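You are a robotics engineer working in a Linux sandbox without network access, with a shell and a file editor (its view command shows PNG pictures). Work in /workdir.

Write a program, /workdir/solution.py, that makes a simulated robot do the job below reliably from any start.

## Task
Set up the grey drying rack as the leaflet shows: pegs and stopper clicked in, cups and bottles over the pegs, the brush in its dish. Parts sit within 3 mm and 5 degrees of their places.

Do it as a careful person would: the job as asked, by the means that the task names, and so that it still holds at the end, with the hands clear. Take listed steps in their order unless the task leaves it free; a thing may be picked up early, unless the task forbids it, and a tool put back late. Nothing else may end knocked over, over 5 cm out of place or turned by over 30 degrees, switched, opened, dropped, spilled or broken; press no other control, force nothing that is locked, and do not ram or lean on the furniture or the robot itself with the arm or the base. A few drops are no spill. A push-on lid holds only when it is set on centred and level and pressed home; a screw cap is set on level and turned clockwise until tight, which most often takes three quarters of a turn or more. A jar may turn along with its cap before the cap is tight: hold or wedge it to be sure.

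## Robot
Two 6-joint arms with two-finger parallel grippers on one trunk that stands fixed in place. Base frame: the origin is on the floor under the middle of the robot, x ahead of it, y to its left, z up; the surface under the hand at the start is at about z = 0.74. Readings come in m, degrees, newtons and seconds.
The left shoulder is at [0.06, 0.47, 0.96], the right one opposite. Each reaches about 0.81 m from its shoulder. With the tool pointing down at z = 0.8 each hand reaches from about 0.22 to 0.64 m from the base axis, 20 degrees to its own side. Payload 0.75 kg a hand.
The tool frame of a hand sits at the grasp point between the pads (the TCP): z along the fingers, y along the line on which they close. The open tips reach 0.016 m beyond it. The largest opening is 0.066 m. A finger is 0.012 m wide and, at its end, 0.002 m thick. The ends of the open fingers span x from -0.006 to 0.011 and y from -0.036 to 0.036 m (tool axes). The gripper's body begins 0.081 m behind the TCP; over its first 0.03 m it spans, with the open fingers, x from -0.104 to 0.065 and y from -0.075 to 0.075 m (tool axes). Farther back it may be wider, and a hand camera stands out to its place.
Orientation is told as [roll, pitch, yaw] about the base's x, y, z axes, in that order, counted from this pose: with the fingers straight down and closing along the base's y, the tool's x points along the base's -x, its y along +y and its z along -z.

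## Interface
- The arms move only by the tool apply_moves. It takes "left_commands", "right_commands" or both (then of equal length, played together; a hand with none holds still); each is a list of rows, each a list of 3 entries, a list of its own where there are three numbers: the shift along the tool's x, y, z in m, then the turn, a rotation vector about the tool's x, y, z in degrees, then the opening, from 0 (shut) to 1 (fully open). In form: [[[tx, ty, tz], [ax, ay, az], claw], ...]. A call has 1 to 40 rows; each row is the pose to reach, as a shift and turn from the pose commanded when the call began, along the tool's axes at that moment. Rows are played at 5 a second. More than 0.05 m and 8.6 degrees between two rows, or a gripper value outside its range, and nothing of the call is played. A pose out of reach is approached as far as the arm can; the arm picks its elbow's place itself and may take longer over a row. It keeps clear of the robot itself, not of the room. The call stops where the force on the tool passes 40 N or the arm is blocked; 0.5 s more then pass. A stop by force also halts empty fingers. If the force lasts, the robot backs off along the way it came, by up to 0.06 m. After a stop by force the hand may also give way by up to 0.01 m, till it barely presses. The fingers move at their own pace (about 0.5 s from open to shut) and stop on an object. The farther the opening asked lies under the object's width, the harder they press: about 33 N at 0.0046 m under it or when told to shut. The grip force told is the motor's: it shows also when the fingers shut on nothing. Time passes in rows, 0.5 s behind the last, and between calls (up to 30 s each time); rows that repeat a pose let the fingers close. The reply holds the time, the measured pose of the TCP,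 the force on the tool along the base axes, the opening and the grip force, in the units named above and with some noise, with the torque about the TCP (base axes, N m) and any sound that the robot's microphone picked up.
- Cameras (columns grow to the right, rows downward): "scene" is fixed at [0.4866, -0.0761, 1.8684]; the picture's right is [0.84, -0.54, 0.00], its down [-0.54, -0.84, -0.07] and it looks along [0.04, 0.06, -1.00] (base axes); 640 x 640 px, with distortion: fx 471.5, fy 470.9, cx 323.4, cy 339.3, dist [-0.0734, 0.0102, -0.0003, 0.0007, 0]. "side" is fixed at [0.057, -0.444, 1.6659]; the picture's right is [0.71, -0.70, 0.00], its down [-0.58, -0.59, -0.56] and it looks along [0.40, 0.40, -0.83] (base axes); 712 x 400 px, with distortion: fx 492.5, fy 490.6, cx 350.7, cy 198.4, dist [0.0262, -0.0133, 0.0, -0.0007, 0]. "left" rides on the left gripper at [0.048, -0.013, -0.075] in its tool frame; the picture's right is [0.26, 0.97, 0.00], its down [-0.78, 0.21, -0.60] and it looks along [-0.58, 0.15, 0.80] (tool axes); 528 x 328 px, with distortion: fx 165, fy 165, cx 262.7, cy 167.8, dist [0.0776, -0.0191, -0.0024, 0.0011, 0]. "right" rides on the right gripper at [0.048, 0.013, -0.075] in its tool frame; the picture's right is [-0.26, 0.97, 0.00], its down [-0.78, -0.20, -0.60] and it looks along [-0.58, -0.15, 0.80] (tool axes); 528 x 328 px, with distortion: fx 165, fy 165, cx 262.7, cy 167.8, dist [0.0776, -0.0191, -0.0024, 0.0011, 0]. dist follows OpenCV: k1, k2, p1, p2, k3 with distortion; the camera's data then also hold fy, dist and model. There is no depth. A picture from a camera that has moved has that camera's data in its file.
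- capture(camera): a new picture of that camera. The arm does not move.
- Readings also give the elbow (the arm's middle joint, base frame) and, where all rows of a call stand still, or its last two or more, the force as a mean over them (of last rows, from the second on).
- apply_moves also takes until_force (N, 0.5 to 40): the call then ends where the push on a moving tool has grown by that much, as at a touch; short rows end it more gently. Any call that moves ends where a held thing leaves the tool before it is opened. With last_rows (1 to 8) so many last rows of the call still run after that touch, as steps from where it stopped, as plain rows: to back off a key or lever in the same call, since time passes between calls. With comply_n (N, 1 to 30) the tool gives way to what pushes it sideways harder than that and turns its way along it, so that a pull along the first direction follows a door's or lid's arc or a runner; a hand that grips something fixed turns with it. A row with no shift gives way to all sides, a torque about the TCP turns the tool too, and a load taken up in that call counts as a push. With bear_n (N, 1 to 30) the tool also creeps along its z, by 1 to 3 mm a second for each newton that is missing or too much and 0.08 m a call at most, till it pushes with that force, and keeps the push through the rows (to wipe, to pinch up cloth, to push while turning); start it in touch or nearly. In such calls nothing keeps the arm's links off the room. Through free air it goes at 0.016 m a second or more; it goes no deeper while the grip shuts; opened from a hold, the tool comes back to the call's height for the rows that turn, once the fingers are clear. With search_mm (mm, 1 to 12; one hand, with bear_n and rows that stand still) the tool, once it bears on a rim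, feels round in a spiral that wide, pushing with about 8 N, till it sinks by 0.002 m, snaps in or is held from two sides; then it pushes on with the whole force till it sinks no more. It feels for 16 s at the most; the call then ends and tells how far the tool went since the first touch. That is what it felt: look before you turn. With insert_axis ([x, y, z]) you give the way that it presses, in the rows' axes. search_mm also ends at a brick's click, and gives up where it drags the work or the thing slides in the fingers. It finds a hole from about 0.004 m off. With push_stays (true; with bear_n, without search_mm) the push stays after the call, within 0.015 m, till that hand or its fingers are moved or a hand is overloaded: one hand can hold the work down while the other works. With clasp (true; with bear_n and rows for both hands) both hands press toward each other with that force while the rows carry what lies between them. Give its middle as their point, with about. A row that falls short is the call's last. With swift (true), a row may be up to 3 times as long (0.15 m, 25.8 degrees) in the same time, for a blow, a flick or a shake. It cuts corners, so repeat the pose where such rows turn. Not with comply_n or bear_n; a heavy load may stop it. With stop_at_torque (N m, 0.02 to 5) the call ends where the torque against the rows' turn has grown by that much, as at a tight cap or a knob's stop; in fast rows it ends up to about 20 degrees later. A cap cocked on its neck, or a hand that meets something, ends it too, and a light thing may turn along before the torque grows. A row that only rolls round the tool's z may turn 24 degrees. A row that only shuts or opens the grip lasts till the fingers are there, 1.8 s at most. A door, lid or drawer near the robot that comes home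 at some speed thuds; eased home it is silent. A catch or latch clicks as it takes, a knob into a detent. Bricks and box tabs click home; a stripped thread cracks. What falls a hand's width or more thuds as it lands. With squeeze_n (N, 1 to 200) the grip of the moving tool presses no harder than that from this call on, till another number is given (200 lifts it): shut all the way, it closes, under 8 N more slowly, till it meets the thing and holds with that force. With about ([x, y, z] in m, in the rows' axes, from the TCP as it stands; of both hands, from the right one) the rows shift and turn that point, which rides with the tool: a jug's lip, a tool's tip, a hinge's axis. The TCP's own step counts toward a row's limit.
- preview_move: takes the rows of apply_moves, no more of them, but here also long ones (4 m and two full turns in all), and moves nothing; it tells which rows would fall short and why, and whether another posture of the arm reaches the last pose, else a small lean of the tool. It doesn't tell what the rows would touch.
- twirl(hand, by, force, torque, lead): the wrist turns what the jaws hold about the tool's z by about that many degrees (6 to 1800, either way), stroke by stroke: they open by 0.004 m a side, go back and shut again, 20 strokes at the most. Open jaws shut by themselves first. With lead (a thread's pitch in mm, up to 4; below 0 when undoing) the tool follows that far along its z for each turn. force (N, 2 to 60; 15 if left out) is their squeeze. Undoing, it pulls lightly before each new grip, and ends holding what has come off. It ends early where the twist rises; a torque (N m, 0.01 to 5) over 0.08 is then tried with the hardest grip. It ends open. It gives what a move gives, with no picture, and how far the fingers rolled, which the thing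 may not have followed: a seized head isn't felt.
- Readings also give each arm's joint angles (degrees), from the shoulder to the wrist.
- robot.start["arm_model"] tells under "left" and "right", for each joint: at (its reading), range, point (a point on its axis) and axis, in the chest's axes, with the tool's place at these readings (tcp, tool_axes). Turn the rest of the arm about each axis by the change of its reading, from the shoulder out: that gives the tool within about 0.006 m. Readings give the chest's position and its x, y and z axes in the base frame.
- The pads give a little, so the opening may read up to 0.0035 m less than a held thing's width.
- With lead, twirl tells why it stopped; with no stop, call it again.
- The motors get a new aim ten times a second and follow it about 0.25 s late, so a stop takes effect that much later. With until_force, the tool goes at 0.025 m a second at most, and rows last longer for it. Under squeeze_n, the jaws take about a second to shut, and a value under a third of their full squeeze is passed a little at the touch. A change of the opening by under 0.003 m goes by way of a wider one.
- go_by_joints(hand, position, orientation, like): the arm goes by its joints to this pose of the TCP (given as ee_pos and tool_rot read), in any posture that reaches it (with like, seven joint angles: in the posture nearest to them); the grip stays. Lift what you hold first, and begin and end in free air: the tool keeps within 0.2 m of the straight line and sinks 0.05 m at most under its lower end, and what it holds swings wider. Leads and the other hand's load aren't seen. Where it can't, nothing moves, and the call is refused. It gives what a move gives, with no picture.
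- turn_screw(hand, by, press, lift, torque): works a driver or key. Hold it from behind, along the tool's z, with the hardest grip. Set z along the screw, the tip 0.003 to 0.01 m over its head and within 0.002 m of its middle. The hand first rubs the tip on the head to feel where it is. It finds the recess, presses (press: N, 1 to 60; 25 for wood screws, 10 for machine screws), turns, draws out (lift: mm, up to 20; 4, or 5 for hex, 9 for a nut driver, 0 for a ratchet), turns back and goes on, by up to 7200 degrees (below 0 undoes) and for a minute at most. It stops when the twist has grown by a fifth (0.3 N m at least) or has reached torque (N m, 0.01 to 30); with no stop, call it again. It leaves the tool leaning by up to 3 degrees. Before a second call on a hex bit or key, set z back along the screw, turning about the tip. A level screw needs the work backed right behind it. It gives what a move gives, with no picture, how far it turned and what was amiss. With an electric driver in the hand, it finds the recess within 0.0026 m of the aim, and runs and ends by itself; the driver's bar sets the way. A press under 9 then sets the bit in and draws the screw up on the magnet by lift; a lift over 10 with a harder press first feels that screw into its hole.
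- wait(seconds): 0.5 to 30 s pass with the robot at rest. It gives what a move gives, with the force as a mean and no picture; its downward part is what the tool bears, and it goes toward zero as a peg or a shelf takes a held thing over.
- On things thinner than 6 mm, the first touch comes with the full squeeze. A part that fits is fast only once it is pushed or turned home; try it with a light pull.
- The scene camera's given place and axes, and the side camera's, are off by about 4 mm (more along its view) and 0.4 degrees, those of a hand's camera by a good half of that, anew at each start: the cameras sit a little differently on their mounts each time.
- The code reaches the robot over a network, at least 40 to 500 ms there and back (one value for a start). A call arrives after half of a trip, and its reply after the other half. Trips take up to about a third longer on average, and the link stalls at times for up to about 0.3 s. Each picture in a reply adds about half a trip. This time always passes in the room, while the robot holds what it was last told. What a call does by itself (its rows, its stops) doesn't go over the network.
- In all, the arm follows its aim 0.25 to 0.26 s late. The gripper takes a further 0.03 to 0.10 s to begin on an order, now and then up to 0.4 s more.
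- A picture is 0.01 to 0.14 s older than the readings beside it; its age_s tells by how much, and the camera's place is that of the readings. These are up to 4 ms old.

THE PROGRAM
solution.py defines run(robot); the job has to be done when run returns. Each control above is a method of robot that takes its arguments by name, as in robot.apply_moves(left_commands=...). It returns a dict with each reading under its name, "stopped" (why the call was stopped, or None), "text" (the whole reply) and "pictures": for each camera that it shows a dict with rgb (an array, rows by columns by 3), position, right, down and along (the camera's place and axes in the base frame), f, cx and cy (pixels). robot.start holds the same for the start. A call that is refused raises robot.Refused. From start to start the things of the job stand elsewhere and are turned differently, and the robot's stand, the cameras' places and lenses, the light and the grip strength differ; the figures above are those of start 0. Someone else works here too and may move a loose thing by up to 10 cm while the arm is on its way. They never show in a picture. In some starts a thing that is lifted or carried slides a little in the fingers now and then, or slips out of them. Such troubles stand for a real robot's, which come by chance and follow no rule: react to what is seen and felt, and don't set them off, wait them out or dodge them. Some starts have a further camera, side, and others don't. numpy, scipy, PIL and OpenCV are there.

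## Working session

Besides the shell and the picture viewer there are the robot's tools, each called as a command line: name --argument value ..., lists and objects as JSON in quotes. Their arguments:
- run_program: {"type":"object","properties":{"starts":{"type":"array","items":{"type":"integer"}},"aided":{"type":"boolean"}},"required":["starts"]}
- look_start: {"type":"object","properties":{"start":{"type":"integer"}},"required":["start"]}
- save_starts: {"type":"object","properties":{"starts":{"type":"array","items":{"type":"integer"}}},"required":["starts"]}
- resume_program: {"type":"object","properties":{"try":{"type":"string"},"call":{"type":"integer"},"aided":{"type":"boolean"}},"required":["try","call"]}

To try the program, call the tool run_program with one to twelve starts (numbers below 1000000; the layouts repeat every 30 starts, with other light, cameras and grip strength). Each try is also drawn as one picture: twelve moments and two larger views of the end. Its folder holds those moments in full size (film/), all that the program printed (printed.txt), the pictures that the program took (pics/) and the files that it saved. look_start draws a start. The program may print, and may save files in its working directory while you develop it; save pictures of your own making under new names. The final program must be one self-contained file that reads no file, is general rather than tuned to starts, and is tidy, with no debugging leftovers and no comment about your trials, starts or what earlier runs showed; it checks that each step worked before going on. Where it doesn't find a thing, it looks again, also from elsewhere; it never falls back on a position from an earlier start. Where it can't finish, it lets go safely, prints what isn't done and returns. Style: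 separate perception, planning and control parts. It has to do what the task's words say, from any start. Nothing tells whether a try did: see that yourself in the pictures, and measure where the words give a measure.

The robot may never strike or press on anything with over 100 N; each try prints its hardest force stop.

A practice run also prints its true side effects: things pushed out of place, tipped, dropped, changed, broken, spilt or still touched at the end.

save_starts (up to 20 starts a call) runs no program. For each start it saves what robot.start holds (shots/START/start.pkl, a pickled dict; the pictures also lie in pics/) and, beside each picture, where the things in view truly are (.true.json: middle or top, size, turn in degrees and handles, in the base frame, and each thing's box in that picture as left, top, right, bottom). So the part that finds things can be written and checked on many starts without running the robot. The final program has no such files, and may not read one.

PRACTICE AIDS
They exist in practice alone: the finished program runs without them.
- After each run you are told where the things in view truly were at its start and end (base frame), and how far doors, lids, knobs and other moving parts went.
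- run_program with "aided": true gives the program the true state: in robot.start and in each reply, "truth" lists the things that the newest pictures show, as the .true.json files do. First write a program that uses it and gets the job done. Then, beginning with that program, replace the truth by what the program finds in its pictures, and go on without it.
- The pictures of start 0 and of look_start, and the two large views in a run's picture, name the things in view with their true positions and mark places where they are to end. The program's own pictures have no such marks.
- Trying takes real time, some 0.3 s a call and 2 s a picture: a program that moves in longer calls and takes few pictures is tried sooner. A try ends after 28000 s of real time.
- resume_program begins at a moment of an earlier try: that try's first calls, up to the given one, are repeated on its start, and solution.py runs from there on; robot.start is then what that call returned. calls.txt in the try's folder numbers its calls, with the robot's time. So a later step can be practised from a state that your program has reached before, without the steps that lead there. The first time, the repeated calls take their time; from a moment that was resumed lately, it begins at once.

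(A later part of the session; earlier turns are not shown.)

```bash
cd /workdir; cat src/30_plan.py
```

```text
# ----------------------------------------------------------------------------
# Planning: grasps and paths that are within reach and clear of things
# ----------------------------------------------------------------------------

LONGEST_STRETCH = 0.594
EASY_STRETCH = 0.565
EASY_TILT = 18
HOVER = 0.012
LONGEST_SLIDE = 0.02
MIDDLE_SPOTS = [(0.29, y) for y in (0.0, -0.04, 0.04, -0.07, 0.07)]
SIDE_SPOTS = np.array([(0.31, 0.29), (0.31, 0.39), (0.26, 0.26), (0.33, 0.48)])
TABLE_SPOTS = [*SIDE_SPOTS, *SIDE_SPOTS * [1, -1], (0.29, 0.0), (0.215, 0.0)]


def edge_points(corners, spacing):
    """Points spread over the lines between all pairs of corners."""
    points = np.vstack([np.linspace(a, b, 2 + int(np.linalg.norm(b - a) / spacing))
                        for i, a in enumerate(corners) for b in corners[:i]])
    return points[np.unique(np.rint(points / spacing), axis=0, return_index=True)[1]]


FINGER_POINTS = np.vstack([edge_points(hull, 0.008) for hull in FINGER_HULLS] + FINGER_HULLS)
BODY_POINTS = np.vstack([np.vstack([edge_points(box_corners(*box), 0.014), box_corners(*box)]) for box in HAND_BOXES])


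def hand_points(gap):
    return np.vstack([BODY_POINTS] + [FINGER_POINTS * flip + shift for flip, shift in finger_sides(gap)])


def solid_points(shape):
    heights = np.union1d(shape.profile[:, 1], np.arange(0, shape.height, 0.015))
    return np.vstack([circle(np.interp(z, *shape.profile.T[::-1]), z, 12) for z in heights])


def distance_to_things(points, things):
    """The least distance from some points to the (shape, pose) pairs; zero where they touch."""
    least, low, high = 1.0, points.min(0), points.max(0)
    for shape, pose in things:
        middle = pose.p + pose.axis * shape.height / 2
        if np.linalg.norm(middle - np.clip(middle, low, high)) > np.hypot(shape.radius, shape.height / 2) + 0.04:
            continue
        local = pose.inverse().apply(points)
        r, z = np.hypot(local[:, :1], local[:, 1:2]), local[:, 2:]
        lower, upper = shape.profile[:-1], shape.profile[1:]
        beside = np.maximum(r - np.maximum(lower[:, 0], upper[:, 0]), 0)
        beyond = np.maximum(np.maximum(z - upper[:, 1], lower[:, 1] - z), 0)
        least = min(least, float(np.hypot(beside, beyond).min()))
    return least


def distance_to_room(points):
    """The least distance from some points to the robot's platform and the leaflet, less a margin."""
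    x, y, z = points.T
    platform = np.maximum(x - PLATFORM_EDGE, z - PLATFORM_Z)
    leaflet = np.maximum((LEAFLET_FOOT + LEAFLET_SLOPE * (z - TABLE_Z) - x) * 0.86, np.abs(y) - LEAFLET_HALF)
    return float(min(platform.min(), leaflet.min())) - 0.008


def room_for(points, poses, things):
    """The least clearance of points that ride with the tool through some poses."""
    placed = [pose.apply(points) for pose in poses]
    return min(min(distance_to_things(p, things), distance_to_room(p)) for p in placed)


def between(a, b, shares):
    step = a.step_to(b)
    return [a.nudged(share * step) for share in shares]


def along(waypoints, spacing=0.02):
    """Poses close together on the straight lines through some waypoints."""
    poses = []
    for a, b in zip(waypoints, waypoints[1:]):
        step = a.step_to(b)
        count = 1 + int((np.linalg.norm(step[:3]) + 0.1 * np.linalg.norm(step[3:])) / spacing)
        poses += between(a, b, np.arange(1, count + 1) / count)
    return poses


def backed_off(pose, distance):
    return pose.shifted(-distance * pose.axis)


def opening_for(shape, cramped):
    """How wide the fingers are as they come to a thing; cramped tells that it may lie close to others."""
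    return min(FULL_GAP, shape.grip_width + 0.014) if cramped else FULL_GAP


def grasp_pose(shape, pose, azimuth, tilt):
    """The tool's pose for holding a thing, its tips off the ground; azimuth and tilt are counted in the thing's frame."""
    R = pose.R @ tool_axes(azimuth, tilt)
    level = 0.0195 - shape.depth_under(shape.grip_height, pose.lean)
    rolled = level + abs(R[2, 1]) * opening_for(shape, True) / 2
    depth = max(shape.grip_depth, level, min(rolled, 0.013))
    return Pose(pose.p + shape.grip_height * pose.axis - R @ [PAD_MIDDLE, 0, depth], R)


def stand_off(shape, tilt):
    """How far back from its grasp the fingertips are clear of a thing."""
    c, s = np.cos(np.radians(tilt)), np.sin(np.radians(tilt))
    end = shape.height - shape.grip_height if c > 0 else shape.grip_height
    return 0.018 - shape.grip_depth + min((end + 0.014) / max(abs(c), 0.01), (shape.radius + 0.014) / max(abs(s), 0.01))


def easy_axes(arm, point, swing=0):
    """The attitude in which an arm most easily holds its tool at a point, swung round by some degrees."""
    return tool_axes(heading(point - arm.chain.shoulder) + swing, EASY_TILT)


class Transfer:
    """How one arm takes a thing to a target pose; shape is the variant that tells where it is gripped."""

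    def __init__(self, arm, shape, tilt, take_azimuth, put_azimuth, target, cost=0.0, cramped=False):
        self.arm, self.shape, self.tilt, self.target, self.cost = arm, shape, tilt, target, cost
        self.take_azimuth, self.put_azimuth = take_azimuth, put_azimuth
        self.opening = opening_for(shape, cramped)


class GraspPlanner:
    """Finds ways to handle one part among the others.

    swing varies them from one attempt to the next; with it, the fingers may also pass closer in a cramped place."""

    TILTS = sorted(range(-150, 151, 5), key=lambda tilt: abs(tilt - EASY_TILT))
    AZIMUTHS = np.arange(-180, 180, 15)
    SPINS = np.array([rot_z(azimuth) for azimuth in AZIMUTHS])

    def __init__(self, world, shape, thing=None, swing=0):
        self.world, self.shape, self.thing, self.swing = world, shape, thing, swing
        self.things = world.obstacles(thing)

    def clear_of_ground(self, points, tool, pose):
        """Whether the hand keeps above the level that the part at pose rests on, and above a rack beside it."""
        placed, level = tool.apply(points), pose.p[2] - self.shape.depth_under(0, pose.lean)
        higher = self.world.over_rack(placed) & ~self.world.over_rack(middle_of(self.shape, pose))
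        return np.all(placed[:, 2] - np.where(higher, TABLE_Z + RACK_FLOOR, level) > 0.0025 - 0.1 * points[:, 2])

    def best_azimuth(self, arm, pose, tilt, lift, bound=np.inf, cramped=False):
        """The cheapest way to hold the part at a pose with this tilt: (cost, azimuth), or None if none is under bound."""
        points = hand_points(opening_for(self.shape, cramped))
        first = 0 if pose.lean > 1 else heading(pose.p - arm.chain.shoulder)
        axes = pose.R @ self.SPINS @ tool_axes(first, tilt)
        turn, swung = (turn_between(axes, easy_axes(arm, pose.p, swing)) for swing in (0, self.swing))
        pitch, roll = np.degrees(np.arctan2(-axes[:, 2, 0], -axes[:, 2, 2])), 57.3 * axes[:, 2, 1]
        costs = (swung / 45) ** 2 + ((pitch - EASY_TILT) / 36) ** 2 + (roll / 15) ** 2
        costs[(turn > 136) | (pitch < (-36 if cramped else -16)) | (pitch > 61) | (np.abs(roll) > 35)] = np.inf
        best = None
        for cost, azimuth in sorted(zip(costs, first + self.AZIMUTHS)):
            if cost >= bound:
                break
            grasp = grasp_pose(self.shape, pose, azimuth, tilt)
            poses = [grasp, backed_off(grasp, stand_off(self.shape, tilt) / 2), grasp.raised(lift)]
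            stretch = max(map(arm.stretch, poses))
            if stretch > LONGEST_STRETCH or not self.clear_of_ground(points, grasp, pose) or not arm.chain.reaches(grasp):
                continue
            room = room_for(points, poses, self.things)
            cost += (max(stretch - EASY_STRETCH, 0) / 0.02) ** 2 + (max(0.016 - room, 0) / 0.006) ** 2
            if room > (0.0005 if cramped and self.swing else 0.003) and cost < bound:
                best, bound = (cost, azimuth), cost
        return best

    def transfer(self, arms, source, targets, lift=0.03, cramped=False):
        """The cheapest Transfer from a pose to one of some others, or None; lift is how far it is lowered at the end."""
        best, bound, cramped = None, np.inf, cramped or source.lean > 1
        for arm, tilt in ((arm, tilt) for arm in arms for tilt in self.TILTS):
            take = self.best_azimuth(arm, source, tilt, 0.05, bound, cramped)
            for target in targets if take else ():
                put = self.best_azimuth(arm, target, tilt, lift, bound - take[0])
                if put:
                    bound = take[0] + put[0]
                    best = Transfer(arm, self.shape, tilt, take[1], put[1], target, bound, cramped)
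        return best

    def has_room(self, pose, room):
        points = pose.apply(solid_points(self.shape))
        return (distance_to_things(points, self.things) > room and distance_to_room(points) > 0
                and not self.world.over_rack(points, 0.012).any())

    def free_spots(self, spots):
        """Upright poses at those of some places on the table that are well clear of everything."""
        return [pose for pose in (Pose([x, y, TABLE_Z]) for x, y in spots) if self.has_room(pose, 0.035)]

    def any_spots(self):
        """Upright poses where parts as wide as this one have stood before, and on the bare table."""
        vacated = [thing.pose for thing in self.world.vacated[::-1] if thing.shape.radius >= self.shape.radius]
        return [pose for pose in vacated if self.has_room(pose, 0.012)][:5] + self.free_spots(TABLE_SPOTS)

    def righting(self, arms, source):
        """A Transfer that stands a fallen part up, or lets it go so nearly upright that it rights itself."""
        spots = self.any_spots()
        return self.transfer(arms, source, spots) or self.transfer(arms, source, [
            resting(self.shape, spot.p, self.shape.tipping_lean / 2, heading(spot.p - arm.chain.shoulder) + turn)
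            for spot in spots for arm in arms for turn in (0, -45, 45)])

    def laying_ready(self, arms, source):
        """A Transfer that lays a fallen part down so that a second grip can right it."""
        shape = self.shape
        release = np.clip(source.lean, shape.lying_lean, (shape.lying_lean + shape.upending_lean) / 2)
        for turn, spot in ((turn, spot) for turn in (0, -45, 45, -90, 90) for spot in self.any_spots()):
            arm = min(arms, key=lambda arm: np.linalg.norm(spot.p - arm.chain.shoulder))
            target, lying = (resting(shape, spot.p, lean, heading(spot.p - arm.chain.shoulder) + turn)
                             for lean in (release, shape.lying_lean))
            plan = self.has_room(lying, 0.025) and self.transfer(arms, source, [target])
            if plan and self.righting([arm], lying):
                return plan
        return None

    def bringing_near(self, arms, source):
        """A Transfer that sets a part that is upside down where an arm can turn it over."""
        for spot in self.free_spots(TABLE_SPOTS) if source.lean > 150 else ():
            arm = min(arms, key=lambda arm: np.linalg.norm(spot.p - arm.chain.shoulder))
            target = resting(self.shape, spot.p, 180, heading(spot.p - arm.chain.shoulder))
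            plan = self.transfer(arms, source, [target])
            if plan and self.laying_ready([arm], target):
                return plan
        return None

    def rescue(self, arms, source):
        """A Transfer that rights a fallen part or brings that nearer, by the first of its grips that allows one."""
        for shape in self.shape.variants:
            planner = GraspPlanner(self.world, shape, self.thing, self.swing)
            able = [arm for arm in arms
                    if any(planner.best_azimuth(arm, source, tilt, 0.05, cramped=True) for tilt in self.TILTS)]
            for way in (planner.righting, planner.laying_ready, planner.bringing_near) if able else ():
                plan = way(able, source)
                if plan:
                    return plan
        return None

    def clearing(self, arms, source, point):
        """A Transfer that takes the part from beside a point to one side of the table."""
        if source.lean > 1:
            return self.rescue(arms, source)
        spots = [spot for spot in self.any_spots() if abs(spot.p[1]) > 0.15 and np.linalg.norm(spot.p - point) > 0.11]
        return self.transfer(arms, source, spots, cramped=True)

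    def putting_down(self, arm, tilt):
        """A Transfer that frees a hand which holds the part with some tilt, leaving it upright if that can be."""
        for lean in (0, self.shape.tipping_lean / 2, self.shape.lying_lean, 60):
            for turn, spot in ((turn, spot) for turn in (0, 180, -45, 45) for spot in self.any_spots()):
                target = resting(self.shape, spot.p, lean, heading(spot.p - arm.chain.shoulder) + turn)
                way = self.has_room(target, 0.012) and self.best_azimuth(arm, target, tilt, 0.03)
                if way:
                    return Transfer(arm, self.shape, tilt, way[1], way[1], target)
        return None

    def looks(self, arms, pose):
        """Up to three (arm, tool pose) pairs for a slanting look at the part, each from another side."""
        middle, looks = middle_of(self.shape, pose), []
        arms = sorted(arms, key=lambda arm: np.linalg.norm(middle - arm.chain.shoulder))
        for arm, turn in ((arm, turn) for arm in arms for turn in (0, -40, 40)):
            for tilt, away in ((25, 0.08), (45, 0.08), (10, 0.1), (25, 0.14), (45, 0.14)):
                R = tool_axes(heading(middle - arm.chain.shoulder) + self.swing + turn, tilt)
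                look = Pose(middle - R @ [0.015, 0, away + self.shape.height / 3], R)
                if (arm.stretch(look) < LONGEST_STRETCH and arm.chain.reaches(look)
                        and room_for(hand_points(FULL_GAP), [look], self.things) > 0.012):
                    looks.append((arm, look))
                    break
        return looks[:3]


def in_way_of_rack(shape, pose, start, goal):
    """Whether the rack would meet a thing as it slides from start to goal."""
    return any(np.all(np.abs(rack.inverse().apply(pose.p)[:2]) < RACK_HALF + shape.radius + [0.025, 0.005])
               for rack in along([start, goal])) and pose.p[2] < TRAY_Z - 0.002


def within_reach(arm, pose):
    """The pose, drawn towards the shoulder as far as its reach demands."""
    inward = unit((arm.chain.shoulder - pose.p) * [1, 1, 0])
    while arm.stretch(pose) > LONGEST_STRETCH + 0.002 and pose.p[2] < 1.3:
        pose = pose.shifted(0.002 * inward)
    return pose


def leg(chain, q, goal):
    """Waypoints from a posture to a goal: straight on or, where the wrist could not follow that, by the joints."""
    if chain.follows(along([chain.forward(q)[0], goal], 0.04), q):
        return [goal]
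    end = chain.posture(goal)
    count = 1 + int(np.abs(end - q).max() / 0.2)
    return [chain.forward(q + (end - q) * k / count)[0] for k in range(1, count)] + [goal]


def plan_route(arm, goal, points, lowest, things):
    """Waypoints to a goal, up, across and down, no higher than clearance demands.

    points ride with the tool; none of them may cross below the height lowest."""
    chain, start = arm.chain, arm.pose
    floor = lowest - min((points @ pose.R[2]).min() for pose in (start, goal))
    ends = min(room_for(points, [start, goal], things), 0.02)
    best, best_room = None, -1.0
    for height in floor + np.arange(0, 0.21, 0.015):
        over = [within_reach(arm, pose.raised(max(height - pose.p[2], 0))) for pose in (start, goal)]
        across = over[:1] + leg(chain, chain.posture(over[0]), over[1])
        crossing = along(across)
        away = [pose for pose in crossing if min(np.linalg.norm(pose.p - end.p) for end in over) > 0.04]
        room = min(room_for(points, over + crossing, things) + 0.02 - ends, room_for(points, away, things) if away else 1,
                   min(pose.apply(points)[:, 2].min() for pose in crossing) - lowest + 0.025)
        if room > best_room + 0.001:
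            best, best_room = across, room
        if room > 0.018:
            break
    return leg(chain, chain.inverse(start, arm.q), best[0]) + best[1:] + [goal]
```

```bash
cd /workdir; cat src/45_skills.py
```

```text
# ----------------------------------------------------------------------------
# Skills: single actions, each guided and checked by the cameras
# ----------------------------------------------------------------------------

class Trouble(Exception):
    """A step has not worked."""


class Load:
    """A part in a hand; grip is its pose in the tool's frame."""

    def __init__(self, plan, shape, grip):
        self.plan, self.arm, self.shape, self.grip = plan, plan.arm, shape, grip

    @property
    def pose(self):
        return self.arm.pose @ self.grip

    @property
    def tilt(self):
        return heading(-self.grip.axis[[2, 0]])

    def tool_for(self, target):
        """The tool's pose that brings the part to a target pose."""
        R = target.R @ tool_axes(self.plan.put_azimuth, self.plan.tilt)
        R = rot_between(R @ self.grip.axis, target.axis) @ R
        return Pose(target.p - R @ self.grip.p, R)

    def is_held(self):
        return self.arm.gap > 0.5 * self.plan.shape.grip_width

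    def points(self):
        """Points on the hand and on the part, both where it is and where it may slide to."""
        part = self.grip.apply(solid_points(self.shape))
        return np.vstack([hand_points(self.arm.gap), part, part - LONGEST_SLIDE * self.arm.pose.R[2]])


class Skills:
    def __init__(self, rig, world):
        self.rig, self.world = rig, world
        self.load = None

    # --- moving about

    @staticmethod
    def rest_pose(arm):
        return Pose([0.25, 0.42 * arm.sign, 0.98], tool_axes(0, 0))

    def move(self, arm, *waypoints, speed=FAST):
        stopped = self.rig.move(arm, *waypoints, speed=speed)
        if stopped:
            raise Trouble(f"the {arm.side} arm {stopped}")

    def travel(self, arm, goal):
        """Go to a pose over all that stands in the way, the other arm having made room."""
        for other in self.rig.arms:
            if other is not arm:
                self.park(other)
        self.cross(arm, goal)

    def cross(self, arm, goal):
        points = self.load.points() if self.load and self.load.arm is arm else hand_points(arm.gap)
        self.move(arm, *plan_route(arm, goal, points, TABLE_Z + 0.035, self.world.obstacles()))

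    def park(self, arm):
        if np.linalg.norm(arm.pose.p - self.rest_pose(arm).p) > 0.04:
            self.cross(arm, self.rest_pose(arm))

    def open(self, arm, gap=FULL_GAP):
        if arm.opening != gap / FULL_GAP:
            self.rig.set_gap(arm, gap)

    # --- calibration

    def find_fingers(self, arm):
        """Measure where the camera sits on the hand, from the open fingers against the bare table."""
        self.open(arm)
        for y in (0.3, 0.2, 0.4):
            self.travel(arm, Pose([0.27, y * arm.sign, 0.9], tool_axes(0, -10)))
            view = View(self.rig.picture(arm.side), arm.calibration.stated_mount)
            fit = fit_pose(view, lambda pose: finger_marks(view, pose, arm.gap), Pose(), [0.003] * 3 + [1e-5] * 3, 8, (5, 3, 2))
            note("fingers", mm(fit.pose.p), fit.support)  # DEV
            if fit.good(0.6):
                arm.calibration.mount = arm.calibration.stated_mount.shifted(-fit.pose.p)
                return

    def calibrate(self, arm):
        """Look at the bare rack from several sides, to learn where the arm truly is."""
        world, balances = self.world, []
        calibration = arm.calibration = arm.calibration.afresh()
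        for x, y, z, azimuth, tilt in ((-0.12, 0.06, 0.88, 0, 0), (-0.09, 0.10, 0.86, -40, 5), (-0.14, 0.05, 0.84, 0, 30),
                                       (-0.06, 0.05, 0.86, -45, 35), (-0.20, -0.04, 0.83, -30, 25),
                                       (-0.07, 0.13, 0.85, -70, 20), (-0.22, 0.12, 0.82, -20, 20),
                                       (-0.04, 0.03, 0.81, -45, 45)):
            goal = Pose([world.rack.p[0] + x, y * arm.sign, z], tool_axes(azimuth * arm.sign, tilt))
            self.travel(arm, within_reach(arm, goal))
            view = self.rig.hand_view(arm)
            if len(calibration.sightings) < 3:
                view.pose = aim_at_studs(view, world.rack.apply(np.c_[STUDS, np.full(len(STUDS), 0.007)])) or view.pose
            spread = [0.005] * 3 + [0.02] * 3
            fit = fit_pose(view, lambda pose: rack_marks(view, pose, world.on_rack(), ribs=False), world.rack, spread, 6, (4, 3))
            fit = fit_pose(view, lambda pose: rack_marks(view, pose, world.on_rack()), world.rack, spread, 0, (3, 2, 2), fit.pose)
            note("cal", arm.side, pstr(world.rack.step_to(fit.pose)), "%.2f" % fit.support, fit.count)  # DEV
            if fit.good(0.6, 80):
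                calibration.learn(arm.q, view.pose, fit, world.rack, np.zeros(6))
                balances.append(grey_balance(view, fit.pose))
        self.park(arm)
        before = world.rack
        self.locate_rack()
        if np.linalg.norm(world.rack.p - before.p) > 0.003 or len(balances) < 5:
            raise Trouble(f"the {arm.side} hand's camera cannot make out the rack")
        world.rack = before
        self.rig.gains[arm.side] = np.median(balances, 0)

    def centre_on_arms(self):
        """What both calibrations put down to the arms' bases is the scene camera's error: move it there."""
        shift = np.mean([arm.calibration.base for arm in self.rig.arms], 0) * [1, 1, 0]
        for arm in self.rig.arms:
            arm.calibration.base[:] -= shift
        self.rig.scene_shift -= shift
        self.world.rack = self.world.rack.shifted(-shift)

    # --- looking

    def locate_rack(self):
        """Find the rack afresh in a scene picture, which is handed back."""
        world, view = self.world, self.rig.scene_view()
        fits = [fit_rack(view, guess, world.on_rack(), 0.01, 3, ribs=False)
                for guess in (world.rack, find_rack(view, world.on_rack())) if guess]
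        fit = max(fits, key=lambda fit: fit.support, default=Fit(None))
        note("rack located", [(mm(fit.pose.p), round(fit.pose.yaw, 1), round(fit.support, 2)) for fit in fits])  # DEV
        if not fit.good(0.5):
            raise Trouble("the rack cannot be made out")
        world.rack = lying_flat(fit.pose)
        return view

    def look_for(self, shape):
        """The loose parts of a kind; if none is seen, it looks again with the hands away, then from the hands."""
        rig, world = self.rig, self.world
        world.survey(rig.scene_view())
        if not world.loose_of(shape):
            for arm in rig.arms:
                self.park(arm)
            world.survey(rig.scene_view())
        for arm in rig.arms:
            for x, y, azimuth, tilt in ((0.24, 0.36, 0, -10), (0.52, 0.36, 0, 10), (0.26, 0.1, -60, 0), (0.45, 0.13, -30, 15)):
                if not world.loose_of(shape):
                    self.travel(arm, within_reach(arm, Pose([x, y * arm.sign, 0.96], tool_axes(azimuth * arm.sign, tilt))))
                    world.survey(rig.hand_view(arm), adding=True)
        if not world.loose_of(shape):
            world.dismissed.clear()
            raise Trouble(f"the {shape.name} is not in sight")
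        return world.loose_of(shape)

    def sight_rack(self, view, doubt, hiding=()):
        """Refine the rack's place from a hand's picture if it shows enough of it, some things hiding a part."""
        world = self.world
        cover = cover_of(view, world.loose_things() + list(hiding), 3)
        if sum(map(len, rack_marks(view, world.rack, world.on_rack(), cover))) < 60:
            note("rack out of sight")  # DEV
            return
        fit = fit_rack(view, world.rack, world.on_rack(), doubt, int(4 + 600 * doubt), cover)
        note("rack seen", pstr(lying_flat(world.rack).step_to(fit.pose)), "%.2f" % fit.support, fit.count)  # DEV
        shot("rack", view, rack_marks(view, fit.pose, world.on_rack(), cover))  # DEV
        if not fit.good(0.5, 25):
            raise Trouble("the rack is not where it was")
        world.rack = fit.pose

    def recognise(self, arm, thing, doubtful=False):
        """Find a loose thing near its supposed place in a hand's picture, however it lies; tell whether it is there."""
        world, shape, view = self.world, thing.shape, self.rig.hand_view(arm)
        cover = cover_before(view, thing.pose, world.obstacles(thing))
        fit = fit_loose(view, shape, thing.pose, 0.01, 14, cover)
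        note("take", shape.name, pstr(thing.pose.step_to(fit.pose)), "%.2f" % fit.support, fit.count)  # DEV
        if doubtful or not fit.good(0.75, 20):
            hidden = cover | cover_of(view, [item for item in world.obstacles(thing) if item[0].colour == shape.colour])
            rating, pose = find_fallen(view, shape, thing.middle[:2], hidden, world.ground_at)
            other = fit_loose(view, shape, pose, 0.003, 0, cover)
            note("or", mm(pose.p), "lean %.0f to %.0f" % (pose.lean, heading(pose.axis)), "rating %.2f support %.2f" % (rating, other.support))  # DEV
            if rating > 0 and other.support > fit.support + (0.0 if doubtful else 0.15):
                fit = other
        shot("take", view, [solid_marks(view, shape, fit.pose, cover)])  # DEV
        if fit.good(0.45, 20):
            thing.pose = untwisted(right_way_round(view, shape, fit.pose))
        return fit.good(0.45, 20)

    def examine(self, thing, looks):
        """Find out from close by how a thing lies, by two of some (arm, tool pose) looks."""
        seen = 0
        for arm, look in looks:
            self.open(arm)
            self.travel(arm, look)
            seen += self.recognise(arm, thing, doubtful=True)
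            if seen == 2:
                break
        if not seen:
            self.world.dismiss(thing)
            raise Trouble(f"the {thing.shape.name} is not where it seemed to be")

    def follow(self, arm, thing, doubt, search):
        """Refine a loose thing's pose from a hand's picture; tell by how much its place has changed."""
        view, shape, before = self.rig.hand_view(arm), thing.shape, thing.middle
        cover = cover_before(view, thing.pose, self.world.obstacles(thing))
        fit = fit_loose(view, shape, thing.pose, doubt, search, cover)
        note("take", shape.name, pstr(thing.pose.step_to(fit.pose)), "%.2f" % fit.support, fit.count)  # DEV
        shot("take", view, [solid_marks(view, shape, fit.pose, cover)])  # DEV
        if not fit.good(0.45, 20):
            raise Trouble(f"the {shape.name} is not where it was")
        thing.pose = Pose(fit.pose.p, rot_between(thing.pose.axis, fit.pose.axis) @ thing.pose.R)
        return np.linalg.norm(thing.middle - before)

    def sight_load(self):
        """Measure how the held part sits in the fingers, where it may have slid; the picture is handed back."""
        load = self.load
        arm, shape = load.arm, load.shape
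        if not load.is_held():
            raise Trouble(f"the {shape.name} is not in the hand")
        view, tool = self.rig.hand_view(arm), arm.pose
        guess = load.pose
        cover = cover_before(view, guess, [item for item in self.world.obstacles() if item[0] in (DISH, RING)])
        fit = fit_solid(view, shape, guess, [0.0015, 0.0015, 0.002] + [0.02] * 3, 4, cover)
        if not fit.good(0.8, 20):
            slid = find_slid(view, shape, tool, load.grip, cover)
            fit = slid if slid.good(max(fit.support + 0.12, 0.6), 20) else fit
        note("held", pstr(guess.step_to(fit.pose)), "%.2f" % fit.support, fit.count, "gap", mm(arm.gap))  # DEV
        shot("held", view, [solid_marks(view, shape, fit.pose, cover)])  # DEV
        if fit.good(0.45, 20):
            load.grip = tool.inverse() @ fit.pose
        if abs(wrap(load.tilt - load.plan.tilt)) > 12:
            load.plan.tilt = load.tilt
            raise Trouble(f"the {shape.name} has swivelled in the fingers")
        return view

    def inspect(self, thing, plan):
        """Measure a part that stands on the rack, from where a plan would grip it; give its fit on the rack."""
        world, arm, shape = self.world, plan.arm, thing.shape
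        post = backed_off(grasp_pose(shape, Pose(thing.pose.p), plan.put_azimuth, plan.tilt), stand_off(shape, plan.tilt))
        if np.linalg.norm(arm.pose.step_to(post) * [1, 1, 1, 0.1, 0.1, 0.1]) > 0.02:
            self.travel(arm, post)
        view, seat = self.rig.hand_view(arm), world.rack.inverse() @ thing.pose
        self.sight_rack(view, 0.003, [(shape, thing.pose.raised(0.003))])
        place = world.place_of(seat)
        cover = cover_before(view, place, world.obstacles(thing))
        fit = fit_solid(view, shape, place, [0.003, 0.003, 0.0003] + [1e-4] * 3, 6, cover)
        askew = max((fit_solid(view, shape, place.raised(height), [0.003] * 3 + [0.06, 0.06, 1e-4], 8, cover)
                     for height in (0, 0.004, 0.008)), key=lambda fit: fit.support)
        note("inspect", shape.name, pstr(place.step_to(fit.pose)), "%.2f" % fit.support, "| free", pstr(place.step_to(askew.pose)), "%.2f" % askew.support)  # DEV
        if askew.support > fit.support + 0.15:
            fit = askew
        shot("result", view, [solid_marks(view, shape, fit.pose, cover)])  # DEV
        if not fit.good(0.4, 20):
            raise Trouble(f"the {shape.name} is not on its place")
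        thing.pose = untwisted(fit.pose)
        return world.rack.inverse() @ fit.pose

    # --- taking and putting

    def take(self, thing, plan):
        """Grip a loose thing; tell whether it has, or has found it lying otherwise than the plan supposed."""
        rig, arm, shape, supposed = self.rig, plan.arm, plan.shape, thing.pose
        back = stand_off(shape, plan.tilt)

        def grasp():
            return grasp_pose(shape, thing.pose, plan.take_azimuth, plan.tilt)

        self.open(arm, plan.opening)
        self.travel(arm, backed_off(grasp(), back))
        if not self.recognise(arm, thing):
            self.world.dismiss(thing)
            raise Trouble(f"the {shape.name} is not where it was")
        shift = np.linalg.norm(thing.pose.p - supposed.p)
        if shift > 0.02 or angle_between(thing.pose.axis, supposed.axis) > (15 if supposed.lean > 1 else 1):
            return False
        thing.pose.R = rot_between(supposed.axis, thing.pose.axis) @ supposed.R
        if shift > 0.006:
            self.move(arm, backed_off(grasp(), back), speed=STEADY)
            self.follow(arm, thing, 0.005, 8)
        rig.settle(arm, backed_off(grasp(), back), max((plan.opening - shape.grip_width) / 8, 0.0015), 0.005)
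        self.move(arm, backed_off(grasp(), 0.002), speed=SLOW)
        if self.follow(arm, thing, 0.002, 5) > 0.005:
            raise Trouble(f"the {shape.name} has moved")
        rig.settle(arm, grasp(), 0.0014, 0.002, 3)
        note("at grasp", pstr(grasp().step_to(arm.pose)))  # DEV
        rig.set_gap(arm, 0.0)
        note("gap", mm(arm.gap), "expected", mm(shape.grip_width), pstr(grasp().step_to(arm.pose)))  # DEV
        if not -0.006 < arm.gap - shape.grip_width < 0.004:
            raise Trouble(f"the fingers have not closed on the {shape.name}")
        grip = arm.pose.inverse() @ thing.pose
        grip.p[1] -= (grip.p + shape.grip_height * grip.axis)[1]
        self.world.vacate(thing)
        self.load = Load(plan, thing.shape, grip)
        return True

    def lift_clear(self):
        """Lift the held part off the table, or clear of what it may stand over on the rack."""
        load = self.load
        rise = TRAY_Z + 0.02 - load.pose.apply(solid_points(load.shape))[:, 2].min()
        if self.world.over_rack(load.pose.p):
            rise += WAY_IN[load.shape][0]
        if rise > 0:
            self.move(load.arm, within_reach(load.arm, load.arm.pose.raised(rise)), speed=STEADY)
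        fault(self, "lifted")  # DEV

    def aim_at(self, seat, doubt):
        """Measure the held part against the rack; give the tool's pose that puts it on its seat."""
        load = self.load
        self.sight_rack(self.sight_load(), doubt, [(load.shape, load.pose)])
        return load.tool_for(self.world.place_of(seat))

    def bring_over(self, seat):
        """Carry the held part over its seat and lower it until it is nearly there."""
        load = self.load
        arm, (lift, near) = load.arm, WAY_IN[load.shape]
        self.travel(arm, load.tool_for(self.world.place_of(seat)).raised(lift + HOVER))
        fault(self, "over")  # DEV
        goal = self.aim_at(seat, 0.004)
        self.move(arm, Pose([*goal.p[:2], arm.pose.p[2]], goal.R), goal.raised(near), speed=2 * SLOW)

    def set_down(self, goal, across=0.0007, highest=0.005):
        """Lower the held part until the tool is at goal, let go and draw back; the part is handed back."""
        load, arm, shape = self.load, self.load.arm, self.load.shape
        self.rig.settle(arm, goal.raised(0.0012), across, 0.0015, 8)
        note("set down", pstr(goal.step_to(arm.pose)), force(arm))  # DEV
        if not load.is_held():
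            raise Trouble(f"the {shape.name} is not in the hand")
        if arm.pose.p[2] > goal.p[2] + highest:
            raise Trouble(f"the {shape.name} does not go down")
        self.open(arm)
        note("released", pstr(goal.step_to(arm.pose)))  # DEV
        pose = untwisted(goal @ load.grip)
        if pose.lean < shape.tipping_lean:
            pose = Pose(pose.p - shape.depth_under(0, pose.lean) * UP)
        thing, self.load = Thing(shape, pose), None
        self.world.loose.append(thing)
        self.move(arm, backed_off(arm.pose, stand_off(load.plan.shape, load.plan.tilt)), speed=2 * SLOW)
        return thing

    def put_on_table(self):
        """Carry the held part to its plan's target and set it down there; the part is handed back."""
        load = self.load
        self.lift_clear()
        self.travel(load.arm, load.tool_for(load.plan.target).raised(HOVER + 0.008))
        self.sight_load()
        return self.set_down(load.tool_for(load.plan.target), 0.004, HOVER)

    def start_in(self, seat, offset):
        """Push a held part that clicks in a little way onto its seat and let go; None if it does not go on."""
        rig, load = self.rig, self.load
        arm, started = load.arm, CLICK[load.shape][0]
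        goal = self.aim_at(seat, 0.002).shifted(offset)
        rig.settle(arm, goal.raised(WAY_IN[load.shape][1]), 0.001, 0.003)
        for depth in (0.0025, 0.0055, 0.0085):
            rig.bear_down(arm, goal.raised(started - depth), goal.p[2] + started)
            note("started", pstr(goal.step_to(arm.pose)), force(arm))  # DEV
            if not load.is_held():
                raise Trouble(f"the {load.shape.name} is not in the hand")
            if arm.pose.p[2] < goal.p[2] + started:
                rig.set_gap(arm, load.shape.grip_width + 0.009)
                thing, self.load = Thing(load.shape, self.world.place_of(seat)), None
                self.world.loose.append(thing)
                return thing
        self.move(arm, goal.raised(WAY_IN[load.shape][1] + 0.003), speed=SLOW)
        return None

    def press_home(self, shape, place, plan, offset):
        """Press a started part in with the fingertips, on its flange or its top; give how high they stopped."""
        rig, arm, (started, ledge, gap) = self.rig, plan.arm, CLICK[shape]
        R = tool_axes(plan.put_azimuth, plan.tilt)
        home = Pose(place.p + offset + ledge * UP - R @ TIP_CORNER, R)
        if arm.opening == 1:
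            rig.set_gap(arm, shape.grip_width + 0.009)
        rig.settle(arm, home.raised(started + 0.005), 0.002, 0.003)
        rig.set_gap(arm, gap)
        bias = np.zeros(3)
        for depth in (-0.003, 0.002, 0.007, 0.011, 0.015, 0.019, 0.023):
            stopped = rig.bear_down(arm, home.raised(-depth).shifted(bias), min(arm.pose.p[2], home.p[2] + 0.007))
            miss = home.step_to(arm.pose)
            note("press", mm(depth), mm(bias), pstr(miss), force(arm), mm(arm.gap))  # DEV
            if stopped or rig.clicked or np.hypot(*miss[:2]) > 0.005 or miss[2] < -0.003:
                break
            bias[:2] -= 0.5 * miss[:2]
        rig.move(arm, home.raised(0.008), speed=2 * SLOW)
        self.open(arm)
        grasp = grasp_pose(shape, place, plan.put_azimuth, plan.tilt)
        self.move(arm, backed_off(grasp, stand_off(shape, plan.tilt)), speed=STEADY)
        return miss[2]

    # --- sliding the rack

    def draw_rack(self, goal):
        """Pinch the middle of the front rim and draw the rack to goal."""
        rig, world, arm = self.rig, self.world, self.rig.left

        def pinch(rack):
            R = tool_axes(rack.yaw - 90, 10)
            return Pose(rack.apply([0.002 - RACK_HALF[0], 0, 0.0015]) - R @ TIP_MIDDLE, R)

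        rig.set_gap(arm, 0.02)
        self.travel(arm, pinch(world.rack).raised(0.025))
        self.sight_rack(rig.hand_view(arm), 0.004)
        rig.settle(arm, pinch(world.rack).raised(0.009), 0.003, 0.003)
        rig.settle(arm, pinch(world.rack), 0.003, 0.001)
        rig.set_gap(arm, 0.0)
        note("pinched", pstr(pinch(world.rack).step_to(arm.pose)), force(arm), mm(arm.gap))  # DEV
        lead = np.zeros(3)
        for _ in range(5):
            if arm.gap < 0.002:
                break
            rig.move(arm, pinch(goal).shifted(lead), speed=0.05, free=False)
            miss = (arm.pose.p - pinch(goal).p) * [1, 1, 0]
            note("draw", pstr(pinch(goal).step_to(arm.pose)), force(arm), mm(arm.gap))  # DEV
            if np.linalg.norm(miss) < 0.005:
                break
            lead = np.clip(lead - 0.9 * miss, -0.06, 0.06)
        rig.move(arm, arm.pose, speed=SLOW, free=False)
        rig.set_gap(arm, 0.014)
        self.move(arm, arm.pose.raised(0.04), speed=STEADY)
        self.open(arm)
        self.park(arm)
        self.locate_rack()
```

```bash
cd /workdir; cat src/05_model.py src/27_world.py; cat dev/build.py; cat tmp/faults3.py; ls runs/022_start203 runs/022_start203/ck
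```

```text
# ----------------------------------------------------------------------------
# What the things look like (metres)
# ----------------------------------------------------------------------------

TABLE_Z = 0.74
TRAY_Z = 0.744
TABLE = np.array([[0.17, -0.62], [0.82, 0.62]])

BRIGHT = (0.33, 0.34, 0.33)
DARK = (-0.33, -0.34, -0.33)
WHITE = [(0.0, 0.3, 0.7)]
PALE = (-400, 400, -1, 0.15, 0.48)
RACK_GREY = np.array([79.0, 85.0, 91.0])


class Shape:
    """A turned solid.

    profile: (radius, height) pairs in mm from the foot up.
    contrast: mixes of red, green and blue in which it stands out from what is around it.
    colour: its ranges of hue and saturation, and its least brightness.
    grip: the height at which it is gripped, and how far that lies beyond the TCP, in mm.
    other_grips: further heights at which it can be gripped when it has fallen, in mm."""

    def __init__(self, name, profile, contrast, colour=None, grip=(0, 0), other_grips=()):
        self.name, self.contrast, self.colour = name, contrast, colour
        self.variants = [self] + [Shape(name, profile, contrast, colour, (height, 2)) for height in other_grips]
        self.profile = np.array(profile, float) / 1000
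        self.grip_height, self.grip_depth = np.array(grip, float) / 1000
        self.radius, self.height = self.profile.max(0)
        self.grip_width = 2 * np.interp(self.grip_height, self.profile[:, 1], self.profile[:, 0])
        self.lying_lean = min(range(80, 116), key=lambda lean: self.depth_under(0.45 * self.height, lean))
        self.tipping_lean = np.degrees(np.arctan2(self.profile[0, 0], 0.45 * self.height))
        self.upending_lean = np.degrees(np.arctan2(self.profile[-1, 0], -0.55 * self.height))

    def depth_under(self, height, lean):
        """How far its lowest point lies under the point of its axis at some height, when it leans so."""
        r, z = self.profile.T
        return np.max(r * np.sin(np.radians(lean)) + (height - z) * np.cos(np.radians(lean)))


CUP = [(27.7, 0), (24.7, 53.8), (22.2, 56.8)]
BOTTLE = [(23.9, 0), (23.9, 19.5), (28.4, 27), (28.2, 138), (25.2, 141)]
SHORT_PEG = Shape("short peg", [(21, 0), (21, 1), (17, 8), (9.3, 9), (8.2, 40), (5.3, 44)],
                  WHITE, PALE, (29, 3), [19, 36])
TALL_PEG = Shape("tall peg", [(16.5, 0), (16.5, 1), (12.8, 8), (8.7, 9), (7.4, 90), (5.2, 94.3)],
                 [(-0.4, 1, -0.6)], (72, 110, 0.42, 1.1, 0.15), (55, 0), [78, 28])
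STOPPER = Shape("stopper", [(8.7, 0), (8.7, 7.9), (13, 8), (13, 18.5), (10.3, 21.5)],
                [(1, -0.7, -0.3)], (-8, 11, 0.58, 1.1, 0.22), (16, 10), [10])
DISH = Shape("dish", [(26.1, 0), (28.9, 2.6), (28.9, 23.7)], WHITE, PALE, (19, 7), [11])
BRUSH = Shape("brush", [(22.3, 0), (20.8, 22), (21.9, 23), (21.9, 32.3), (19.3, 33.7), (10.7, 37.6), (10.9, 44),
                        (16.1, 49.5), (16, 60.6), (11.5, 65)],
              [(-0.6, 1.8, -1.2), (0.7, 0.1, -0.9), (0.3, 0.5, -0.3)], (30.5, 43, 0.39, 0.78, 0.22), (56, 6), [27])
ORANGE_CUP, YELLOW_CUP, BLUE_CUP = (Shape(name, CUP, contrast, colour, (44, 2), [29, 14]) for name, contrast, colour in (
    ("orange cup", [(1, -0.3, -0.7), (0.7, 0, 0)], (12, 33, 0.55, 1.1, 0.2)),
    ("yellow cup", [(0.3, 0.7, -1), (0.3, 0.4, 0)], (39.5, 64, 0.45, 1.1, 0.2)),
    ("blue cup", [(-1, 0, 1), (0, 0, 0.7)], (200, 230, 0.34, 1.1, 0.12))))
PINK_BOTTLE, PURPLE_BOTTLE = (Shape(name, BOTTLE, contrast, colour, (108, 0), [80, 50]) for name, contrast, colour in (
    ("pink bottle", [(1, -1, 0), (0.5, 0, 0)], (322, 358, 0.22, 0.64, 0.25)),
    ("purple bottle", [(0, -1, 1), (0, 0, 0.5)], (250, 290, 0.3, 1.1, 0.15))))

# The rack's frame lies in the middle of its ribbed floor, x away from the robot and y to its left.
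RACK_FLOOR = 0.0135
RACK_HALF = np.array([0.127, 0.165])
RACK_RIM = 0.005
RIB_PITCH = 0.01256
RIB_WIDTH = 0.0015
STUD = Shape("stud", [(4.9, 0), (4.9, 10.3), (3.5, 11.8)], [BRIGHT])
DRAIN = Shape("drain", [(16, 0), (16, 10)], [BRIGHT])
RING = Shape("ring", [(33, 0), (33, 5)], [BRIGHT])
STUDS = np.array([[-85, 120], [-85, 38], [-85, -44], [-3, 120], [-3, 38], [-3, -44], [81, 115], [81, 15]]) / 1000
DRAIN_AT = np.array([-0.060, -0.122])
RING_AT = np.array([0.074, -0.115])
WALL = 0.003
# How much each kind counts as a mark of the rack that it stands on.
LANDMARKS = {STUD: 1.0, SHORT_PEG: 1.0, TALL_PEG: 1.0, STOPPER: 1.0, ORANGE_CUP: 0.15, YELLOW_CUP: 0.15,
             BLUE_CUP: 0.15, PINK_BOTTLE: 0.1, PURPLE_BOTTLE: 0.1}

# The leaflet's steps: each part with its place on the rack.
LEAFLET = ([(SHORT_PEG, (*STUDS[k], 0)) for k in (5, 2, 4, 1, 3, 0)]
           + [(TALL_PEG, (*STUDS[k], 0)) for k in (7, 6)]
           + [(STOPPER, (*DRAIN_AT, 0.002)), (DISH, (*RING_AT, 0))]
           + [(cup, (*STUDS[k], 0)) for cup, k in ((YELLOW_CUP, 3), (BLUE_CUP, 4), (ORANGE_CUP, 5),
                                                   (ORANGE_CUP, 0), (YELLOW_CUP, 1), (BLUE_CUP, 2))]
           + [(BRUSH, (*RING_AT, 0.004)), (PINK_BOTTLE, (*STUDS[6], 0)), (PURPLE_BOTTLE, (*STUDS[7], 0))])

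# For each kind: how high above its seat it passes over what it goes on, and where it must be in line.
WAY_IN = {SHORT_PEG: (0.015, 0.015), TALL_PEG: (0.015, 0.015), STOPPER: (0.011, 0.011), DISH: (0.012, 0.009),
          BRUSH: (0.027, 0.005), ORANGE_CUP: (0.05, 0.011), YELLOW_CUP: (0.05, 0.011), BLUE_CUP: (0.05, 0.011),
          PINK_BOTTLE: (0.1, 0.011), PURPLE_BOTTLE: (0.1, 0.011)}
# For what clicks in: how high it sits once started, and the height and finger gap at which it is pressed.
CLICK = {SHORT_PEG: (0.0095, 0.0085, 0.024), TALL_PEG: (0.0095, 0.0085, 0.021), STOPPER: (0.0052, 0.0215, 0.008)}

# A finger in the tool's frame, y counted outwards from its pad: knee, tip (two corners) and root.
FINGER_EDGE = np.array([[17.2, 23.5, -31.0], [8.6, 0.1, 16.0], [-2.0, 0.2, 16.2], [-22.0, 5.6, -40.0]]) / 1000
FINGER_HULLS = [np.array(corners) / 1000 for corners in (
    [[8.6, 0, 16], [-2, 0, 16], [19, 27, -38], [20, 0, -40], [-22, 5, -40], [-20, 27, -40], [-28, 5, -62], [20, 0, -62]],
    [[x, y, z] for y in (1, 24) for x, z in ((17, -38), (25, -44), (28.5, -51), (27, -60), (5, -75), (-25, -60))])]

# The gripper's body as boxes in the tool's frame: rail, camera, the bracket opposite it, and wrist.
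HAND_BOXES = [((-0.033, -0.077, -0.125), (0.033, 0.077, -0.080)), ((0.03, -0.028, -0.115), (0.067, 0.028, -0.068)),
              ((-0.106, -0.028, -0.13), (-0.03, 0.028, -0.080)), ((-0.05, -0.04, -0.23), (0.05, 0.04, -0.125))]
FULL_GAP = 0.066
PAD_MIDDLE = 0.0025
TIP_MIDDLE, TIP_CORNER = np.array([0.0033, 0, 0.016]), np.array([0.0076, 0, 0.016])
PLATFORM_EDGE, PLATFORM_Z = 0.168, 0.83
LEAFLET_FOOT, LEAFLET_SLOPE, LEAFLET_HALF = 0.728, 0.58, 0.24
class Thing:
    """A loose part, where it was last seen."""

    def __init__(self, shape, pose):
        self.shape, self.pose = shape, pose

    @property
    def fallen(self):
        return self.pose.lean > 1

    @property
    def middle(self):
        return middle_of(self.shape, self.pose)


class World:
    """What is known of the table: the rack, what is on it, and the parts still loose."""

    def __init__(self):
        self.rack = None
        self.fitted = []
        self.loose = []
        self.vacated = []       # parts as they stood before they were taken
        self.dismissed = []     # what seemed to be a part, but was not there at a closer look

    def on_rack(self):
        """The (shape, pose on the rack) of all that can be seen standing on it."""
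        layers = [(STUD, on_rack(xy)) for xy in STUDS] + [(DRAIN, on_rack(DRAIN_AT)), (RING, on_rack(RING_AT))] + self.fitted
        return [(shape, seat) for k, (shape, seat) in enumerate(layers)
                if not any(np.linalg.norm((seat.p - other.p)[:2]) < 0.01 and above.radius > shape.radius
                           for above, other in layers[k + 1:])]

    def standing(self):
        """The (shape, pose on the rack) of the fitted parts that nothing holds in place."""
        return [(shape, seat) for shape, seat in self.fitted if shape not in CLICK and shape is not DISH]

    def place_of(self, seat):
        """The pose of an upright part on a seat of the rack."""
        return Pose(self.rack.apply(seat.p))

    def loose_things(self, but=None):
        return [(thing.shape, thing.pose) for thing in self.loose if thing is not but]

    def obstacles(self, but=None):
        return [(shape, self.place_of(seat)) for shape, seat in self.on_rack()] + self.loose_things(but)

    def over_rack(self, points, margin=0.0):
        local = (np.asarray(points)[..., :2] - self.rack.p[:2]) @ self.rack.R[:2, :2]
        return np.all(np.abs(local) < RACK_HALF + margin, -1)

    def ground_at(self, points):
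        """The height of the rack's floor, a tray or the table under some points."""
        points = np.asarray(points)
        on_tray = (points[..., 0] > 0.39) & (np.abs(points[..., 1]) > 0.19)
        return np.where(self.over_rack(points), TABLE_Z + RACK_FLOOR, np.where(on_tray, TRAY_Z, TABLE_Z))

    def steps_left(self):
        return [(shape, Pose(place)) for shape, place in LEAFLET
                if not any(shape is other and np.linalg.norm(place - seat.p) < 0.02 for other, seat in self.fitted)]

    def loose_of(self, shape):
        """The loose parts of a kind; of these only the ones on the rack or fallen, if there are any."""
        things = sorted((thing for thing in self.loose if thing.shape is shape),
                        key=lambda thing: (not thing.fallen, thing.pose.p[0]))
        return [thing for thing in things if self.over_rack(thing.middle) or thing.fallen][:1] or things

    def fit(self, thing, seat):
        self.loose.remove(thing)
        self.fitted.append((thing.shape, seat))

    def unfit(self, shape, seat):
        """Count a fitted part as loose again."""
        self.fitted = [item for item in self.fitted if item[1] is not seat]
        self.loose.append(Thing(shape, self.place_of(seat)))

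    def vacate(self, thing):
        """A part has been taken up; where it stood upright on the table there is now a known free spot."""
        self.loose.remove(thing)
        if not thing.fallen and not self.over_rack(thing.pose.p):
            self.vacated.append(thing)

    def dismiss(self, thing):
        self.loose.remove(thing)
        self.dismissed.append(thing)

    def survey(self, view, adding=False):
        """Find the loose parts afresh in a picture, keeping those that it cannot show, or only add to them."""
        missing = [shape for shape, _ in self.steps_left()]
        covers = {shape: cover_of(view, [(other, self.place_of(seat)) for other, seat in self.fitted
                                         if other.colour == shape.colour or other not in (SHORT_PEG, TALL_PEG, DISH)], 1)
                  for shape in missing}
        kept = [(100.0 if adding else 0.1, thing) for thing in self.loose if thing.shape in covers
                and (adding or agreement(view, thing.shape, thing.pose, covers[thing.shape])[1] < 0.7)]
        self.loose = []
        self._admit(missing, kept + [(rating, Thing(shape, pose)) for shape, cover in covers.items()
                                     for rating, pose in find_standing(view, shape, cover, self.ground_at)])
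        for shape in dict.fromkeys(missing):
            cover = covers[shape] | cover_of(view, self.loose_things(), 1)
            found = [find_fallen(view, shape, xy, cover, self.ground_at)
                     for xy in candidates(view, shape, TRAY_Z + shape.radius, cover)[:4]]
            self._admit(missing, [(rating, Thing(shape, pose)) for rating, pose in found])

    def _admit(self, missing, found):
        """Of some (rating, thing) pairs take in the best, as far as such parts are missing and have room."""
        for rating, thing in sorted(found, key=lambda item: -item[0] * item[1].shape.radius ** 2):
            apart = lambda other: np.linalg.norm((thing.middle - other.middle)[:2])
            if (rating > 0 and thing.shape in missing
                    and all(apart(other) > 0.01 for other in self.dismissed if other.shape is thing.shape)
                    and all(apart(other) > (0.01 if thing.fallen else thing.shape.radius + other.shape.radius - 0.008)
                            for other in self.loose)):
                missing.remove(thing.shape)
                self.loose.append(thing)
import glob,sys,re
# build.py final | build.py dev [extra.py]
mode=sys.argv[1]
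parts=[open(f).read().rstrip('\n')+'\n' for f in sorted(glob.glob('/workdir/src/*.py'))]
if mode=='final':
    out='\n\n'.join(parts); out='\n'.join(l for l in out.split('\n') if not l.endswith('# DEV'))
    out=re.sub(r'\n{4,}','\n\n\n',out)
else:
    out='\n\n'.join(parts[:1]+[open('/workdir/dev/devlib.py').read()]+parts[1:]+[open(f).read() if f.endswith('.py') else 'RESUME=(%r,%s)'%tuple(f.split('@')) for f in sys.argv[2:]])
compile(out,'solution.py','exec'); open('/workdir/solution.py','w').write(out); print(out.count('\n'),'lines')
NEAR={ 201:[('brush',1,None),('tall peg',1,90),('yellow cup',1,None)],
       202:[('brush',1,None),('tall peg',2,-90),('short peg',1,None),('blue cup',1,None)],
       203:[('dish',1,None),('tall peg',1,-80),('orange cup',1,None),('stopper',1,None)],
       204:[('brush',1,None),('short peg',2,None),('blue cup',2,'rack'),('pink bottle',1,None)],
       205:[('brush',1,None),('tall peg',2,100),('orange cup',2,'rack')]}
_COUNT={}
def fault(skills,where):
    start=int(os.getcwd().rsplit('start',1)[1].split('_')[0]); load=skills.load; rig=skills.rig; arm=load.arm; w=skills.world; shape=load.shape
    if where!='lifted' or load.pose.lean>10 or not (w.over_rack(load.plan.target.p) or shape in (DISH,BRUSH)): return
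    _COUNT[shape.name]=_COUNT.get(shape.name,0)+1
    for f in NEAR.get(start,[]):
        if f[0]!=shape.name or f[1]!=_COUNT[shape.name]: continue
        rng=np.random.default_rng(start*100+len(w.fitted)); src,dst=load.pose.p,load.plan.target.p; obs=w.obstacles(); gap=min(FULL_GAP,arm.gap+0.012)
        part=load.grip.apply(solid_points(shape)); best=None; found=0
        for _ in range(1500):
            xy=src+(dst-src)*(rng.uniform(0.85,1.0) if f[2]=='rack' else rng.uniform(0,0.2))+rng.normal(0,0.02,3); xy[2]=w.ground_at(xy)
            to=f[2]+rng.uniform(-15,15) if isinstance(f[2],int) else rng.uniform(0,360); lean=min(shape.tipping_lean+14,66)
            tool=resting(shape,xy+0.01*UP,lean,to)@Pose(R=rot_z(rng.uniform(0,360)))@load.grip.inverse()
            if arm.stretch(tool)>0.59 or turn_between(tool.R,easy_axes(arm,tool.p))>80 or tool.apply(hand_points(gap))[:,2].min()<xy[2]+0.01: continue
            if f[2]=='rack' and not w.over_rack(xy,-0.01): continue
            if room_for(hand_points(gap),[tool,tool.raised(0.03)],obs)<0.008 or room_for(part,[tool,tool.raised(0.03)],obs)<0.004 or not arm.chain.reaches(tool): continue
            lying=resting(shape,xy+0.3*shape.height*rot_z(to)[:,0],shape.lying_lean,to).apply(solid_points(shape))
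            d=sum(sorted(min(distance_to_things(lying,[o]),0.05) for o in obs if o[0] not in (STUD,RING,DRAIN))[:2]) if not isinstance(f[2],int) else -xy[0]
            if best is None or d<best[0]: best=(d,tool)
            found+=1
            if found>12: break
        if not best: note('FAULT no pose',f); return
        skills.cross(arm,best[1])
        note('FAULT',f,mm(load.pose.p),'lean %.0f to %.0f'%(load.pose.lean,heading(load.pose.axis)))
        rig.set_gap(arm,gap); rig.move(arm,within_reach(arm,backed_off(arm.pose,0.04).raised(0.03+0.4*shape.height)),speed=STEADY); rig.set_gap(arm,0.0)
        return
runs/022_start203:
calls.txt
ck
film
film.png
joints.txt
log.txt
pics
printed.txt
shots
solution.py
truth.jsonl

runs/022_start203/ck:
63.pkl
```

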